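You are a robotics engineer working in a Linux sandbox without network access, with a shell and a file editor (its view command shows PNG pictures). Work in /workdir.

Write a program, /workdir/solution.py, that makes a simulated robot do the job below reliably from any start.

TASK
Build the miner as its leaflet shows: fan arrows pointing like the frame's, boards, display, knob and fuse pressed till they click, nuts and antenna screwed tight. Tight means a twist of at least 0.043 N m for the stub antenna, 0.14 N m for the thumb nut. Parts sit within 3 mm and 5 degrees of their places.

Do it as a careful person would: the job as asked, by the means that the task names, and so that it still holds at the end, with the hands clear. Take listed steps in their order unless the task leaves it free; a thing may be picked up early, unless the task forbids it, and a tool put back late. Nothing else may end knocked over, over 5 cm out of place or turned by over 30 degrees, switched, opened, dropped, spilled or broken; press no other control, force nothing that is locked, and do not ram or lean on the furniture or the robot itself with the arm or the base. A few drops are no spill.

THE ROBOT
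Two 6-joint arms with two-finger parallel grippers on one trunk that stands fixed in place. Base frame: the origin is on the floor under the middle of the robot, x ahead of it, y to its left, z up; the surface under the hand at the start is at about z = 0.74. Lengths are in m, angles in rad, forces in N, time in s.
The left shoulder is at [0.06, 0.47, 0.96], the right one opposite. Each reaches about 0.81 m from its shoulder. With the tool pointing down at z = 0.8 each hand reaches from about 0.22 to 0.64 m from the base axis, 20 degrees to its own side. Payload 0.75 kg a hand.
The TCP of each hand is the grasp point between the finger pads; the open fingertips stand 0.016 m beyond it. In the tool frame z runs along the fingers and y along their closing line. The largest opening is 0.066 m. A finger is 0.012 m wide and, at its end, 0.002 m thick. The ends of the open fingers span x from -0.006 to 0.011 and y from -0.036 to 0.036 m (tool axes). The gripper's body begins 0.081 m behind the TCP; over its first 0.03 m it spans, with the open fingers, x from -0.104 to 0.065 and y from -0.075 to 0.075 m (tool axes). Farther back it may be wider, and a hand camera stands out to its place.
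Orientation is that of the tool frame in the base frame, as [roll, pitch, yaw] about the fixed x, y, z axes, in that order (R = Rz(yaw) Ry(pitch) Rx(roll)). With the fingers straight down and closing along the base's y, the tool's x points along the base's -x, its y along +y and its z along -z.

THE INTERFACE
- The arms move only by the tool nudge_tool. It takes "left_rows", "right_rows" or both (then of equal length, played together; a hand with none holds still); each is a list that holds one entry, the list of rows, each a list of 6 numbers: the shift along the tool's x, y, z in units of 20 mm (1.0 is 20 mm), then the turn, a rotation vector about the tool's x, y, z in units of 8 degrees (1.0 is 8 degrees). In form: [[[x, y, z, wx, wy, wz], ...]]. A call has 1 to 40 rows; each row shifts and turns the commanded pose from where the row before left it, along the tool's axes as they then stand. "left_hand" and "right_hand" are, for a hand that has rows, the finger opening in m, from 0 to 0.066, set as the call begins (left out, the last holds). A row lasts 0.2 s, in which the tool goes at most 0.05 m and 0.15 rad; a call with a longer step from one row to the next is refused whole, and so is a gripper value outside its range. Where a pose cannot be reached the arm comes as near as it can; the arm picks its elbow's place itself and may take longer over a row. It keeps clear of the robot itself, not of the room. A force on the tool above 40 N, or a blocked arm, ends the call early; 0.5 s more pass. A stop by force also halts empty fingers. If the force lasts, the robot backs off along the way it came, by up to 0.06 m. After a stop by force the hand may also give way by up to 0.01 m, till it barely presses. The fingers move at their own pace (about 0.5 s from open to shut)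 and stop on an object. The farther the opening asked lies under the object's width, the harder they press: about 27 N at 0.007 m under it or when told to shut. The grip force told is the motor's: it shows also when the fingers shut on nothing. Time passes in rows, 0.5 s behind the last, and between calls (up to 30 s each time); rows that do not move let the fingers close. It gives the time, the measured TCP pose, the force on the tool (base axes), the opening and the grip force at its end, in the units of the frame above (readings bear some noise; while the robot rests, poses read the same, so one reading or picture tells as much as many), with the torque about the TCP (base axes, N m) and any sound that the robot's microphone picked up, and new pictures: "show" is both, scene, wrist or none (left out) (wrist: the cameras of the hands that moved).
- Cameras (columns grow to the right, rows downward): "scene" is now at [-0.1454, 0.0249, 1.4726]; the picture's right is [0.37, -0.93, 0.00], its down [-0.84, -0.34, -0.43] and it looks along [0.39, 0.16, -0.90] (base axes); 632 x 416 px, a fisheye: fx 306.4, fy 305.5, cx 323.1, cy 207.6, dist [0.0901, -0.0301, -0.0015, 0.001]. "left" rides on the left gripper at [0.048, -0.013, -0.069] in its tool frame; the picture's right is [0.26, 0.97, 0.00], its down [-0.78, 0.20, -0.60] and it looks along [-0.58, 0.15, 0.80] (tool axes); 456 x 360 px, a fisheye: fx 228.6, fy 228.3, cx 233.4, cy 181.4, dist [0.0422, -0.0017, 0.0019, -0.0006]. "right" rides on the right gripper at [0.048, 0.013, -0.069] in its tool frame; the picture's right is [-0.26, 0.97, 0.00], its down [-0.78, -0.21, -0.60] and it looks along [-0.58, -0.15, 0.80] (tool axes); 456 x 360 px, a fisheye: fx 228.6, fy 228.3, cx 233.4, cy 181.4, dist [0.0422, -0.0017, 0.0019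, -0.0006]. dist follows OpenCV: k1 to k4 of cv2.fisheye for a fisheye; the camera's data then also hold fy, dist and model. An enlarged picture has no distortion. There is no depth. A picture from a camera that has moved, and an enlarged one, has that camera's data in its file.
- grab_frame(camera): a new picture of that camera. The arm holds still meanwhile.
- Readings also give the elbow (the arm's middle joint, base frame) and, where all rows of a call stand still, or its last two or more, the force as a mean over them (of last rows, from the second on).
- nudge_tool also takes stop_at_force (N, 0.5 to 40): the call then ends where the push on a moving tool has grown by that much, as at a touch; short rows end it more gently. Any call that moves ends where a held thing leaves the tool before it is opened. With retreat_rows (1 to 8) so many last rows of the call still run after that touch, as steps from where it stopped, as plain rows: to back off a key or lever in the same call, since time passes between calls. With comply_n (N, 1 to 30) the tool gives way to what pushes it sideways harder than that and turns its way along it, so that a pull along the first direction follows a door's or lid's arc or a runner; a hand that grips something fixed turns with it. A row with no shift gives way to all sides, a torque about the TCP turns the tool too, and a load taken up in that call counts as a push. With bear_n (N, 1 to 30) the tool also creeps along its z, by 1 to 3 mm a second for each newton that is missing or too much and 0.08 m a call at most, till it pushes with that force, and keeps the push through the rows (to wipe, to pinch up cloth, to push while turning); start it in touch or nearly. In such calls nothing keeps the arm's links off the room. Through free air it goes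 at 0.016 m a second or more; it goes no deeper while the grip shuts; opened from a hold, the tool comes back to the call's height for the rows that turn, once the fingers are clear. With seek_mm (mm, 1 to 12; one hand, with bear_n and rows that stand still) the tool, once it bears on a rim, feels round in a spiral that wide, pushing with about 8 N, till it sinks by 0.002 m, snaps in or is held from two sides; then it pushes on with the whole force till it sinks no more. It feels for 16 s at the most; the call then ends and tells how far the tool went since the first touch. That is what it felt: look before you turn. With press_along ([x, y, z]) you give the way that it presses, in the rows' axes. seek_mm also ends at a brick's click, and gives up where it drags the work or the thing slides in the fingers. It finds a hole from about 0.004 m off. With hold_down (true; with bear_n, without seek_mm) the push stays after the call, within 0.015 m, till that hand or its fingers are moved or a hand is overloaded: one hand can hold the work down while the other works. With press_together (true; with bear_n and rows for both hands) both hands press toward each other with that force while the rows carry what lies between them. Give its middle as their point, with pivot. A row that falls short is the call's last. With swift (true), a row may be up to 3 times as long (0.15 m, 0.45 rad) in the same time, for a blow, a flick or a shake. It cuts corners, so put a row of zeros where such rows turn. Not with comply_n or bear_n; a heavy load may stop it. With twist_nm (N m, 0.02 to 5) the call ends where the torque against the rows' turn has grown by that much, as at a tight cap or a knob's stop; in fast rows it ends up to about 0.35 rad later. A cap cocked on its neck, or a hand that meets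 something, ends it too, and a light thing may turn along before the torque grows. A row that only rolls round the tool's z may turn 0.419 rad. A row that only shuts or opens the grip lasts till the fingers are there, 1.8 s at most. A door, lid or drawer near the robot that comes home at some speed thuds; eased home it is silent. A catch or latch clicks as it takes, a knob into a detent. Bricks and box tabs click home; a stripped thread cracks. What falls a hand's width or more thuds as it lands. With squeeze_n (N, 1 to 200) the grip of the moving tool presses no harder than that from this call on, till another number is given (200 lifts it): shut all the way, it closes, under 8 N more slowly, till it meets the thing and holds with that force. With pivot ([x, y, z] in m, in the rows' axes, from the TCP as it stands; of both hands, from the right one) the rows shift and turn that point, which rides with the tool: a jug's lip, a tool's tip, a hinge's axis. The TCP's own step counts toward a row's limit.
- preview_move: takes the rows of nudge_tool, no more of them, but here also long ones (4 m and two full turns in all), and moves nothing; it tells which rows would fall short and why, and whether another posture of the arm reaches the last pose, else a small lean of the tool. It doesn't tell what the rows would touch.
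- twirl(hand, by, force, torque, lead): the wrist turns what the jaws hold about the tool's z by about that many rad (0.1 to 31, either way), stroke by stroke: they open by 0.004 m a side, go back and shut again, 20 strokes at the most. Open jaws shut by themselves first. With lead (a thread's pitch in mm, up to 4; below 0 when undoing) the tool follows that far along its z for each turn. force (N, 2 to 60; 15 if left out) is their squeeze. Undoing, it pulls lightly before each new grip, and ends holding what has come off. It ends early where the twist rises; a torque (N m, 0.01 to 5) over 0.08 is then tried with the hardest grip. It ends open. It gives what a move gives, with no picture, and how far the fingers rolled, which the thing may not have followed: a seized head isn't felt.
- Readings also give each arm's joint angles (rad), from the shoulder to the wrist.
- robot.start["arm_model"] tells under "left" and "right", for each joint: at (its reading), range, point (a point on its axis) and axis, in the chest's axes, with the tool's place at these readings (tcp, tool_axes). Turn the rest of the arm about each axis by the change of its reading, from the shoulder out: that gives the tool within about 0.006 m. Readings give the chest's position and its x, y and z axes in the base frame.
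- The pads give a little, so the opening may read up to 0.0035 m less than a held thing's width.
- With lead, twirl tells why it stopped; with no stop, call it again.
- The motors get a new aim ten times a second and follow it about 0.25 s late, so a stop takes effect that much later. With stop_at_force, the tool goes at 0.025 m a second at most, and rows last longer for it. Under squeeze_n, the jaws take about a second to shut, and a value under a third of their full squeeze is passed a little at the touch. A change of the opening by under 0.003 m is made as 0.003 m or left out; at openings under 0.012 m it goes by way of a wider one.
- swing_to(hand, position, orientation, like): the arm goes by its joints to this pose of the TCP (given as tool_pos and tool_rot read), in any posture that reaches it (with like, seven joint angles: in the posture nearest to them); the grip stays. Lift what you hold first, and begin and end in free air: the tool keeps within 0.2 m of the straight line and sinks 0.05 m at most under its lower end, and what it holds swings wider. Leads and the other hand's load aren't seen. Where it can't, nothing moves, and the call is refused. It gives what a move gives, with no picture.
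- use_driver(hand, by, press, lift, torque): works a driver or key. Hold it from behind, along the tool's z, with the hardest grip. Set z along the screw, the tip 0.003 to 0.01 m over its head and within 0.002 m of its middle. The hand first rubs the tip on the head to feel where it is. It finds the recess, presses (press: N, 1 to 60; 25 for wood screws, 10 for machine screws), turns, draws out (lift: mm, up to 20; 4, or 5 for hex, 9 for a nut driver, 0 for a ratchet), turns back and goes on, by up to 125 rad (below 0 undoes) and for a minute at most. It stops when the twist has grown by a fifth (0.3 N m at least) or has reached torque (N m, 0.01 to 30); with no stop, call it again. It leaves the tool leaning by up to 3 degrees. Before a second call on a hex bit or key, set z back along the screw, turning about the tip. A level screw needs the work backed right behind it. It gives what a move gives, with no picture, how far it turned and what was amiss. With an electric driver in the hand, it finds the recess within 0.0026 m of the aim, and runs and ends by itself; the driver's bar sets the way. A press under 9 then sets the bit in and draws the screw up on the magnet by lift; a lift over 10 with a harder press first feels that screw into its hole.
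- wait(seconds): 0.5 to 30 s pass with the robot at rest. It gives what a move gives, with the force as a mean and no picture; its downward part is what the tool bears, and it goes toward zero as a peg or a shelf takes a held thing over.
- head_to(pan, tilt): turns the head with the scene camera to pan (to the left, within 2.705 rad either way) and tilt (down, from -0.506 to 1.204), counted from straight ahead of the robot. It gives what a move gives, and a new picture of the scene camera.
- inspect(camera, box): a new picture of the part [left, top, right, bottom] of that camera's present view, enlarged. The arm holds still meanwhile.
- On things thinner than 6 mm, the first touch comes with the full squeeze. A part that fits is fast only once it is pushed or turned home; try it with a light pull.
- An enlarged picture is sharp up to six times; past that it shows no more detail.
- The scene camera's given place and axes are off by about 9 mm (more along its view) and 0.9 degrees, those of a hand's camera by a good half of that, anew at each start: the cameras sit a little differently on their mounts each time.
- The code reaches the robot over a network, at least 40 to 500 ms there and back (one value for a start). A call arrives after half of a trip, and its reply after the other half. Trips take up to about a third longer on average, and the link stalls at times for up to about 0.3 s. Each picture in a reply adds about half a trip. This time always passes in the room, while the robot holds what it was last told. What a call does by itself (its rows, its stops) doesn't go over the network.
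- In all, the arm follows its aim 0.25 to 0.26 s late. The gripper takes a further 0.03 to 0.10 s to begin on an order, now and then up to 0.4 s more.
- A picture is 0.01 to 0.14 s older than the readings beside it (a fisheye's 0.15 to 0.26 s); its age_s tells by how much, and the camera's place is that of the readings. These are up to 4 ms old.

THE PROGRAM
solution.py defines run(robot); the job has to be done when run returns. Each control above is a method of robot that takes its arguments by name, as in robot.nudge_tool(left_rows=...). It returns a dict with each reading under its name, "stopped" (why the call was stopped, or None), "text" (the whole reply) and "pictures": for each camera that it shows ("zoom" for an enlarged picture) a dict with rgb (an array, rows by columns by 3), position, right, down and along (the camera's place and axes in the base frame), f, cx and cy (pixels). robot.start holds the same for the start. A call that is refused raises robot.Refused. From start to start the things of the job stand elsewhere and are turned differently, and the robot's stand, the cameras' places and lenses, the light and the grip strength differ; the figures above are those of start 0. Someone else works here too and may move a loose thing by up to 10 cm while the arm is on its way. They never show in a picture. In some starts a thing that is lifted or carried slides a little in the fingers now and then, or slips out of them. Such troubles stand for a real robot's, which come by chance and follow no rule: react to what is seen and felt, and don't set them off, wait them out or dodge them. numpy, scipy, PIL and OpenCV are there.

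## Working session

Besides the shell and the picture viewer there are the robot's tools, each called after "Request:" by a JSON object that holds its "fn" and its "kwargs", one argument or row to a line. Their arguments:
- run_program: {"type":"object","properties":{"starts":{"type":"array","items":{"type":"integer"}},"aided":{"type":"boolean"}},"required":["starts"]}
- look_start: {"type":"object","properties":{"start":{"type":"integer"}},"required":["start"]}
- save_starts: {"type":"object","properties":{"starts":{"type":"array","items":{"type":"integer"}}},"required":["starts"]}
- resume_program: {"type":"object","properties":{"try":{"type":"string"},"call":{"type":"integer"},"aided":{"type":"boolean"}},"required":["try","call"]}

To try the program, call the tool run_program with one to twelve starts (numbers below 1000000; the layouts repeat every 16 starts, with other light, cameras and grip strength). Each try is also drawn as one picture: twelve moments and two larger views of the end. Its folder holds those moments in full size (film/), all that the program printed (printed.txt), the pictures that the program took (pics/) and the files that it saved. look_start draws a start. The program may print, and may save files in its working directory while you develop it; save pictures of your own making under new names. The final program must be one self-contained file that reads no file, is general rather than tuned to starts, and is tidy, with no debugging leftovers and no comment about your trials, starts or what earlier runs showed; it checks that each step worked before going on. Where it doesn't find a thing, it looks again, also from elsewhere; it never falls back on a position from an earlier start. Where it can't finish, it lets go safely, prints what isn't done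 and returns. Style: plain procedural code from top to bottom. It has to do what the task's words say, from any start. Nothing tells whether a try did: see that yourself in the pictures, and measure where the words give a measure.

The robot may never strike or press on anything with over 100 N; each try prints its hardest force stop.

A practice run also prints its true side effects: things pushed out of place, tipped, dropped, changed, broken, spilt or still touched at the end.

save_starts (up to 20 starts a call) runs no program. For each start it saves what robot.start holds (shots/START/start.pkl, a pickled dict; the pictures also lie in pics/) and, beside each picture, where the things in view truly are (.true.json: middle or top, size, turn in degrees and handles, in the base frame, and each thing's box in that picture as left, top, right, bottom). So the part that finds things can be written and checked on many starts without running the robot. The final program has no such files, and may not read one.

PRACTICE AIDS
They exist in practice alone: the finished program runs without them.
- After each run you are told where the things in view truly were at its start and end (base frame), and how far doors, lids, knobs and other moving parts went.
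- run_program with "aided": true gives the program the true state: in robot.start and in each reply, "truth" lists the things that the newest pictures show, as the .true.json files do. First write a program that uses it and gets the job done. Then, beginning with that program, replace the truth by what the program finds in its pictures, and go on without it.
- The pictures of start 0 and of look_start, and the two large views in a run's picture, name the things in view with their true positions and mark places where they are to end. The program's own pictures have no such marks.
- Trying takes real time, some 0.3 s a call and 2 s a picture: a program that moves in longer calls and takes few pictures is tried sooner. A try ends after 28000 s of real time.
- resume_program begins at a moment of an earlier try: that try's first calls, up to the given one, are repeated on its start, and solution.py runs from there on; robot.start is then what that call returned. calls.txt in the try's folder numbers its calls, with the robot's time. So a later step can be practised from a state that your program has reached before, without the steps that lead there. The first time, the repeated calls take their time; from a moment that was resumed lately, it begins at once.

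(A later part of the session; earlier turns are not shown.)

```bash
cd /workdir && sed -n 1,94p src/66_find.py; grep -n "^def " src/40_vision.py src/10_math.py src/20_solids.py src/50_kin.py | cut -d: -f3- | tr '\n' ' '; cat dev/t_res.py; cat /tmp/cases.py; cat dev/fall.py
```

```text
# ---------------------------------------------------------------- finding things anywhere in a picture

PALETTE = {"mat": (105, 125, 100), "black": (40, 41, 40), "grey": (85, 88, 80), "white": (190, 190, 172),
           "green": (34, 80, 48), "teal": (35, 85, 71), "blue": (35, 60, 115), "gold": (144, 109, 38),
           "yellow": (226, 192, 24), "orange": (170, 90, 43), "red": (126, 50, 45)}
SHADES = list(PALETTE)
ALIKE = np.eye(len(SHADES))
for pair in (("black", "grey"), ("grey", "white"), ("green", "teal"), ("green", "black"), ("blue", "black"),
             ("gold", "yellow"), ("gold", "orange"), ("gold", "white"), ("red", "white")):
    ALIKE[SHADES.index(pair[0]), SHADES.index(pair[1])] = 0.6 if "grey" in pair or "yellow" in pair else 0.3
ALIKE = np.maximum(ALIKE, ALIKE.T)


def chroma(rgb):
    light = np.log(np.asarray(rgb, np.float32) + 4)
    return light[..., ::2] - light[..., 1:2]


def shades(rgb):
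    """The number of the palette's colour that each colour is nearest to."""
    c = chroma(rgb)
    off = np.stack([((c - chroma(colour)) ** 2).sum(-1) for colour in PALETTE.values()], axis=-1)
    off[..., 0] *= 1.6
    off[..., [1, 3]] = np.inf
    nearest, light = off.argmin(-1), rgb.max(-1)
    neutral = (nearest == 2) | ((nearest == 0) & ((light < 42) | (light > 185)))
    return np.where(neutral, 1 + (light > 58) + (light > 122), nearest).astype(np.uint8)


def brush(shot, mm):
    return np.ones((int(mm / shot.grain) | 1,) * 2, np.uint8)


def sort_colours(shot):
    """Names the colour of each pixel, taking the green mat as the measure for the light, and marks the backdrop."""
    rgb = cv2.GaussianBlur(shot.rgb.astype(np.float32), (0, 0), 0.9)
    uv = np.argwhere(np.ones(shot.size // 6)) * 6
    x, y, _ = on_level(shot, uv, TABLE).T
    table = rgb[tuple(uv[(x > 0.25) & (x < 0.62) & (np.abs(y) < 0.62)].T[::-1])]
    if len(table) > 100:
        greenness = -chroma(table).sum(1)
        rgb *= MAT / np.median(table[greenness >= np.percentile(greenness, 55)], axis=0).clip(10)
    shot.balanced = rgb
    shot.shades = np.vstack([shades(rows) for rows in np.array_split(rgb, 24)])
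    shot.grain = grain(shot, on_level(shot, shot.size / 2, TABLE)[0])
    pale = np.isin(shot.shades, [SHADES.index("white"), SHADES.index("red")]).astype(np.uint8)
    cv2.drawContours(pale, cv2.findContours(pale, cv2.RETR_EXTERNAL, cv2.CHAIN_APPROX_SIMPLE)[0], -1, 1, -1)
    shot.backdrop = cv2.dilate(cv2.erode(pale, brush(shot, 120), borderValue=0), brush(shot, 128)) > 0
    return shot


def cover(shot, scene, wanted=None):
    """A mask of what a scene covers, or of its solids that may show in one of the `wanted` shades."""
    mask = np.zeros(shot.size[::-1], np.uint8)
    for m, T in scene:
        for s in m.solids:
            points = np.vstack([np.linspace(s.starts, s.ends, 12).reshape(-1, 3)] if m is STAND else [s.corners])
            points = apply(T, points)[apply(inv(shot.T) @ T, points)[:, 2] > 0.02]
            if len(points) and (wanted is None or (not s.clear and ALIKE[shades(s.colour), wanted].max() > 0.5)):
                cv2.fillConvexPoly(mask, cv2.convexHull(np.round(np.clip(pixels(shot, points), -2e4, 2e4)).astype(np.int32)), 1)
    return cv2.dilate(mask, brush(shot, 6)) > 0


def pixel_grid(shot, m, T, count, margin=0.0):
    corners = pixels(shot, apply(T, m.outline + margin * MM * np.sign(m.outline - m.middle) * (1, 1, 0)))
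    low, high = np.clip(corners.min(0), 0, shot.size - 1), np.clip(corners.max(0), 0, shot.size - 1)
    step = max(1, int(np.sqrt(np.prod(high - low) / count)))
    return np.mgrid[int(low[0]):int(high[0]) + 1:step, int(low[1]):int(high[1]) + 1:step].reshape(2, -1).T


def likeness(shot, m, T, known):
    """How well the colours fit a thing, how much of it is in sight, and how much of its surroundings is mat."""
    uv = pixel_grid(shot, m, T, 5000, 10)
    _, colour, owner = cast([(m, T), *known], shot, uv.astype(float))
    seen, own = shot.shades[uv[:, 1], uv[:, 0]], owner == 0
    expected = shades(colour[own])
    agree = [ALIKE[s, seen[own][expected == s]].mean() for s in np.unique(expected)]
    weights = np.sqrt([np.sum(expected == s) for s in np.unique(expected)])
    whole = np.sum(cast([(m, T)], shot, uv.astype(float))[2] == 0)
    return (weights @ agree / (weights.sum() + 1e-9), own.sum() / (whole + 1e-9),
            (np.sum(seen[owner < 0] == 0) + 10) / (np.sum(owner < 0) + 10))


def fits_better(shot, m, first, second, known):
    """Whether the second of two poses fits better in those pixels where they would look different."""
    uv = pixel_grid(shot, m, first, 12000)
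    (_, a, own_a), (_, b, own_b) = (cast([(m, T), *known], shot, uv.astype(float)) for T in (first, second))
    change = tones(b) - tones(a)
    differ = (norm(change) > 0.15) & (own_a <= 0) & (own_b <= 0)
    if differ.sum() < 4:
        return False
    seen, change = shot.tones[uv[differ, 1], uv[differ, 0]], change[differ]
    return np.sum((seen - seen.mean(0)) * (change - change.mean(0))) > 0

def tones(rgb): def camera_pose(picture): def make_shot(picture, T): def reduced(shot, k): def pixels(shot, points): def rays(shot, uv): def on_level(shot, uv, z): def cast(scene, shot, uv): def edge_samples(m, T, shot, others=(), count=700, veils=()): def edge_candidates(e, shot, reach): def edge_slopes(e, T, shot): def snap(m, T, shot, prior, cov, reach, others=(), veils=(), count=600): def slide(m, T, shot, reach, others=(), veils=(), keep=1): def grain(shot, point): def coarse(shot, point, mm): def fit(m, prior, cov, shot, slack, others=(), veils=()): def turn(axis, angle): def rx(angle): def ry(angle): def rz(angle): def exp_rot(v): def log_rot(R): def flipped(R): def pose(p=(0, 0, 0), R=np.eye(3)): def at(x=0, y=0, z=0, R=np.eye(3)): def inv(T): def apply(T, points): def moved(T, step): def shifted(T, shift): def raised(T, mm): def gap(A, B): def carried(T, points): def heading(T): def tilt(T): def wrap(a): def norm(v): def unit(v): def spread(mm, deg, R=np.eye(3)): def lever(arm): def solid(colour, rings, axes="xyz", clear=False): def prism(colour, outline, w0, w1, axes="xyz"): def box(colour, x0, x1, y0, y1, z0, z1, bevel=0.0, clear=False): def rounded(u, v, radius): def lathe(colour, u, v, profile, axes="xyz", n=20): def spot(colour, u, v, w, radius, axes="xyz"): def arrow(colour, u, v, w, length, shaft, head, barb, axes="xyz"): def socket(colour, x, y, z0, z1, outer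, inner, bevel): def model(solids): def dotted(m, step): def placed(m, T): def shoulder(side): def linkage(side, q): def tool_at(side, q): def joints_for(side, T): def true_tool(arm, q): def posture(arm, T): def leeway(arm, q): def sag(side, q): def pointing_down(yaw, lean=0.0): 
def resumed(robot, path):
    job = restore(robot, path)
    for t in job.things: t.tumbled = getattr(t, 'tumbled', False)
    for a in job.arms: lose_aim(a)
    return job

def go_on(job, names=None):
    try:
        get_clear(job); survey(job)
        for k in list(KINDS.values())[1:]:
            if names is None or k.name in names: persevere(job, fit_all, k)
    except Stuck as e: log('STUCK', e)
import glob,re,os,pickle
cases=[]
for d in sorted(glob.glob('/workdir/runs/09[3-9]_*')+glob.glob('/workdir/runs/1[0-9][0-9]_*')):
    L=open(d+'/log.txt').read().split('\n')
    surveys=sorted(glob.glob(d+'/p[0-9]*.jpg')); n=-1; want=None
    for i,l in enumerate(L):
        if 'has slipped' in l or 'not seen in the hand' in l:
            cp=re.search(r'checkpoint (\S+)',L[i+1]).group(1); name=re.search(r'TROUBLE the (.*?) (has|is not)',l).group(1)
            place=[x for x in L[max(i-6,0):i] if 'INJECT' in x or 'HAND at' in x]
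            want=(name,cp,place[-1][7:120] if place else '')
        if 'survey lacking' in l:
            n+=1
            if want: cases.append((d.split('/')[-1],surveys[n].split('/')[-1][:-4],*want)); want=None
pickle.dump(cases,open('/tmp/cases.pkl','wb'))
for i,c in enumerate(cases): print(i,*c)
"""fall.py i j ...: offline search for the lost part in the saved panoramas"""
exec(open('/workdir/dev/env.py').read())
import re
cases=pickle.load(open('/tmp/cases.pkl','rb'))
def gam(im, g=0.65): return (255 * (im / 255.) ** g).astype(np.uint8)
def case(i):
    d,p,name,cp,txt=cases[i]; job=J(f'{d}/cp_{cp}.pkl')
    im=cv2.imread(f'/workdir/runs/{d}/{p}.jpg'); c=load(f'{d}/{p}.pkl')
    shot=sort_colours(make_shot(dict(rgb=im[...,::-1].copy(),f=c['f'],cx=c['cx'],cy=c['cy']),c['T']))
    for a in job.arms: a.q=PARKED.copy(); a.held=None
    near=np.array([float(x) for x in re.findall(r'-?\d+\.\d*',txt.replace("('left', array([0.27, 0.55, 1.1 ]), 66.1",''))[:3]]) if 'INJECT' in txt or 'left' in txt else None
    if i==25: near=np.array([0.47,-0.09,0.79])
    for group in filter(None,[[r]+racked(job,r) for r in racks(job)]+[miner(job)]): check_group(job,shot,group)
    return job,shot,KINDS[name],near
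def tile(shot,k,T,known,txt,w=200):
    u,v=pixels(shot,apply(T,k.model.middle)); h=int(0.7*k.size/grain(shot,T[:3,3])); s=w/(2*h)
    M=np.array([[s,0,-(u-h)*s],[0,s,-(v-h)*s]]); im=cv2.warpAffine(gam(shot.rgb),M,(w,w),flags=cv2.INTER_CUBIC)
    for a,b in edge_samples(k.looks,T,shot,known,300).uv@M[:,:2].T+M[:,2]: cv2.circle(im,(int(a*16),int(b*16)),8,(255,0,255),-1,cv2.LINE_AA,4)
    cv2.putText(im,txt,(2,12),0,0.4,(255,255,0),1); return im[...,::-1]
if __name__=='__main__':
  for i in map(int,sys.argv[1:]):
    job,shot,k,near=case(i); known=in_view(job); t=time.time()
    found=fallen_poses(shot,k,known,near); t=time.time()-t
    best=[]
    for f in found:
        if all(norm(apply(f.T,k.model.outline)-apply(b.T@k.turns[:,None][0,0],k.model.outline)).max()>4*MM for b in best): best.append(f)
    print(i,k.name,f'{t:.1f}s',[(round(f.mark,2),round(f.score,2),round(tilt(f.T)/DEG)) for f in best[:3]], (apply(best[0].T,k.model.middle)/MM).round() if best else None)
    ims=[tile(shot,k,f.T,known,f'{i} m{f.mark:.2f} e{f.score:.2f} t{tilt(f.T)/DEG:.0f}') for f in best[:2]]
    cv2.imwrite(f'/tmp/fall_{i:02d}.jpg',np.hstack((ims+[np.zeros((200,200,3),np.uint8)]*2)[:2]))
```

```bash
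cd /workdir && sed -n '/^def snap/,$p' src/40_vision.py; cat dev/sim.py
```

```text
def snap(m, T, shot, prior, cov, reach, others=(), veils=(), count=600):
    """One round of pulling the model's edges onto the picture's within `reach` pixels."""
    e = edge_samples(m, T, shot, others, count, veils)
    total, trust = len(e.uv), e.trust
    if total < 12:
        return Record(T=T, score=0.0, info=np.zeros((6, 6)), count=total, extent=0.0)
    J, (i, offset, strength) = edge_slopes(e, T, shot), edge_candidates(e, shot, reach)
    firm, drift, step = np.linalg.inv(cov), gap(prior, T), np.zeros(6)
    share = trust * min(1.0, 150 / total)
    for width in np.r_[np.geomspace(reach / 2.2, 0.7, 9), 0.7, 0.7]:
        match = strength * np.exp(-0.5 * ((offset - (J @ step)[i]) / width) ** 2)
        weight = match * strength / (np.bincount(i, match * strength, total)[i] + 0.15)
        info = J.T @ (J * (share * np.bincount(i, weight, total))[:, None]) / (2 * width) ** 2
        pull = J.T @ (share * np.bincount(i, weight * offset, total)) / (2 * width) ** 2
        step = np.linalg.solve(info + firm, pull - firm @ drift)
    best = np.zeros(total)
    np.maximum.at(best, i, strength * np.exp(-0.5 * (offset - (J @ step)[i]) ** 2))
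    return Record(T=moved(T, step), score=best @ trust / trust.sum(), info=info, count=total, extent=e.extent)


def slide(m, T, shot, reach, others=(), veils=(), keep=1):
    """The best poses found by shifting the model's outline across the picture by up to `reach` pixels."""
    e = edge_samples(m, T, shot, others, 260, veils)
    if len(e.uv) < 12:
        return []
    low, high = np.round(e.uv).min(0), np.round(e.uv).max(0)
    grid = np.mgrid[low[1] - reach - 1:high[1] + reach + 2, low[0] - reach - 1:high[0] + reach + 2].astype(np.float32)
    patch = cv2.remap(shot.tones, grid[1], grid[0], cv2.INTER_NEAREST, borderMode=cv2.BORDER_REPLICATE)
    slopes = np.concatenate([cv2.Sobel(patch, cv2.CV_32F, a, 1 - a) / 8 for a in (1, 0)], axis=2)
    windows = np.lib.stride_tricks.sliding_window_view(slopes, (2 * reach + 1,) * 2, (0, 1))
    u, v = (np.round(e.uv) - low + 1).astype(int).T
    wanted = (e.normal[:, :, None] * e.change[:, None]).reshape(-1, 6).astype(np.float32)
    along = np.maximum(np.einsum("ncij,nc->nij", windows[v, u], wanted), 0)
    score = np.tensordot(e.trust, along / (along + 0.03), 1) / e.trust.sum()
    peaks = np.argwhere(score >= cv2.dilate(score, np.ones((5, 5))))
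    peaks = peaks[np.argsort(-score[tuple(peaks.T)])[:keep]]
    depth = apply(inv(shot.T) @ T, e.points)[:, 2].mean()
    return [(score[i, j], shifted(T, shot.T[:3, :2] @ (j - reach, i - reach) * depth / shot.f)) for i, j in peaks]


def grain(shot, point):
    """The size of a pixel at a point, in millimetres."""
    return max(apply(inv(shot.T), point)[2], 0.04) / shot.f / MM


def coarse(shot, point, mm):
    """The picture, reduced till a pixel at the point is about `mm` wide."""
    k = int(np.clip(round(mm / grain(shot, point)), 1, 10))
    if k not in shot.smaller:
        shot.smaller[k] = reduced(shot, k)
    return shot.smaller[k]


def fit(m, prior, cov, shot, slack, others=(), veils=()):
    """The pose of a model that is expected near `prior`, at most about `slack` millimetres off."""
    middle, size = apply(prior, m.middle), norm(m.high - m.low) / MM
    found, pixel = Record(T=prior), min(slack / 5, size / 50)
    if slack > 5 * max(pixel, grain(shot, middle)) or slack > 3:
        small = coarse(shot, middle, min(slack / 12, size / 40))
        pixel = grain(small, middle)
        starts = [T for _, T in slide(m, prior, small, int(slack / pixel) + 2, others, veils, 2)] or [prior]
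        found = max((snap(m, T, small, prior, cov, 6, others, veils, 300) for T in starts), key=lambda f: f.score)
    finest = max(grain(shot, middle), 0.16)
    for pixel in np.geomspace(max(pixel, finest), finest, int(np.log2(max(pixel / finest, 1)) + 1.5)):
        found = snap(m, found.T, coarse(shot, middle, pixel), prior, cov, 5, others, veils, 400)
    return snap(m, found.T, coarse(shot, middle, finest), prior, cov, 3, others, veils)


"""offline plan simulation; env SEED varies the arms' errors, DROPS=n tries n falls of each part"""
exec(open('/workdir/dev/off.py').read())
import copy
OUT=[]; SEED=int(os.environ.get('SEED',0)); DROPS=int(os.environ.get('DROPS',0))
def survey(job): job.surveyed=True
def look_around(job,name): pass
def stage(*a): pass
def learn_errors(*a): pass
def draw_rack(job,plan,shift): r=plan.thing.rack; move_group([r]+racked(job,r),shifted(r.T,shift)); OUT.append('draw')
def lean(T): return round(np.arccos(np.clip(-T[2,2],-1,1))/DEG)
def carry_out(job,p):
    if not np.isfinite(p.cost): raise Trouble('inf plan')
    t,k=p.thing,p.thing.kind; job.surveyed=False
    tag=t.name.split()[-1][:4]+p.arm.name[0].upper()
    if p.action is shove: t.T=shifted(t.T,p.shift*6/7); OUT.append(f'SHOVE{tag}'); return
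    p.arm.held=None; t.rack=None
    if p.action is fit_part:
        b=fitted(job,k.base)[0]; s=k.seats[p.place]@p.turned; t.T,t.on_frame,t.state,t.place,t.rack=b.T@s,b.on_frame@s,'fitted',p.place,miner(job)[0]
        if p.cost>6: OUT.append(f'{tag}{p.cost:.0f}')
    elif p.action is hand_over:
        a=other(job,p.arm); a.held,a.grasp,t.state=t,p.next_grasp,'held'; OUT.append(f'HAND{tag}{p.cost:.0f}/r{p.room/MM:.0f}/z{p.meeting[2,3]:.2f}')
    else:
        t.T,t.state=p.spot,'loose'; OUT.append(f'>{tag}{p.cost:.0f}')
def why(job,t):
    k=t.kind; out=[]
    named=[('stand',(STAND,pose()))]+[('scen',x) for x in job.scenery]+[(o.name,(o.model,o.T)) for o in job.things if o is not t]
    for arm in job.arms:
        T=((t.T@k.turns)[:,None]@k.grasps).reshape(-1,4,4); W=np.tile(k.widths,len(k.turns)); c0=strain(arm,T); c=np.maximum(c0,strain(arm,raised(T,clearance(t)))); ok=np.flatnonzero(np.isfinite(c))
        if not len(ok): out.append(f'{arm.name[0]}:reach{np.isfinite(c0).sum()}'); continue
        r=[hand_room(arm,T[i],least_opening(W[i]),[x for _,x in named]) for i in ok]; i=ok[np.argmax(r)]
        n=min([('table',[])]+[(n,[x]) for n,x in named],key=lambda a:hand_room(arm,T[i],least_opening(W[i]),a[1]))[0]
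        out.append(f'{arm.name[0]}:{len(ok)} room{max(r)/MM:.1f} {n} lean{lean(T[i])}'+(f' seat{seat_options(job,arm,t).min():.0f}' if k.base else ''))
    return f'@{(t.T[:2,3]/MM).round()} '+', '.join(out)
def clone(job):
    memo={id(x):x for t in job.things for x in (t.model,t.kind)}; memo.update({id(m):m for m,_ in job.scenery})
    return copy.deepcopy(job,memo)
def fit_one(job,k):
    n=len(free_seats(job,k))
    for _ in range(7):
        if len(free_seats(job,k))<n: return True
        try: carry_out(job,next_plan(job,k.name))
        except Trouble as e: break
    OUT.append('FAIL['+k.name+(' '+why(job,loose(job,k.name)[0])+']' if loose(job,k.name) else ' unseen]'))
    t=([a.held for a in job.arms if a.held] or loose(job,k.name) or [None])[0]
    for a in job.arms: a.held=None
    if t is None: t=new_thing(k.name,pose()); job.things.append(t)
    n=free_seats(job,k)[0]; b=fitted(job,k.base)[0]; t.T,t.on_frame,t.state,t.place,t.rack=b.T@k.seats[n],b.on_frame@k.seats[n],'fitted',n,miner(job)[0]
def drop(job,k,rng):
    t=loose(job,k.name)[0]; table=table_map(obstacles(job,[t]))
    for _ in range(200):
        p=t.T[:2,3]+rng.uniform(0,1)*(miner(job)[0].T[:2,3]-t.T[:2,3])+rng.normal(0,.03,2); rests=k.rests+k.falls; r=rng.integers(len(rests))
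        T=pose((*p,TABLE),rz(rng.uniform(0,6.3)))@rests[r]
        if footprint_room(table,k.model,T[None])[0]>2*MM: t.T,t.rack=T,None; job.things=[x for x in job.things if x is t or x.kind is not k or x.state=='fitted']; return r
def prepared(L,rng):
    job=Record(**pickle.load(open(f'/tmp/off/job{L}.pkl','rb')))
    for t in job.things:
        t.tumbled=False
        if t.kind: t.kind=KINDS[t.name]; t.model=t.kind.model
    for a in job.arms: a.failed=Counter(); a.offsets=rng.normal(0,1.5*DEG,6)*(SEED>0); a.grasp=a.tries=0
    frame=loose(job,'frame')[0]; F=[t for t in pickle.load(open('/workdir/dev/truth.pkl','rb'))[L%16] if t['name']=='miner frame'][0]
    A=pose(np.r_[F['centre'][:2],TABLE]-frame.T[:3,3]+np.r_[rng.normal(0,.005,2),0]*(SEED>0))
    for t in job.things: t.T=A@t.T
    job.scenery=[(m,A@T) for m,T in job.scenery]; job.surveyed=True; job.mark=0; job.calibration=np.zeros(45)
    return job,frame
if __name__=='__main__' and len(sys.argv)>1:
  for L in map(int,sys.argv[1:]):
    rng=np.random.default_rng(L+100*SEED); job,frame=prepared(L,rng); OUT.clear(); t0=time.time()
    try: set_up_frame(job)
    except Trouble as e: OUT.append('FAIL frame '+why(job,frame)); frame.T=pose((.3,-.02,TABLE)); job.things=[t for t in job.things if t is frame or not t.kind or t.rack or norm(t.T[:2,3]-(.3,-.02))>.12]
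    frame.state='fitted'; f=frame.T
    for k in list(KINDS.values())[1:]:
        for _ in range(DROPS if k.rests+k.falls and loose(job,k.name) else 0):
            j=clone(job); mark=len(OUT); t1=time.time(); r=drop(j,k,rng); fit_one(j,k); print('drop',k.name,r,L,round(time.time()-t1),'s',' '.join(OUT[mark:]),flush=True); del OUT[mark:]
        while free_seats(job,k): fit_one(job,k)
    print(L,round(time.time()-t0),'s',(f[:2,3]/MM).round(),round(heading(f)/DEG),' '.join(OUT),flush=True)
```

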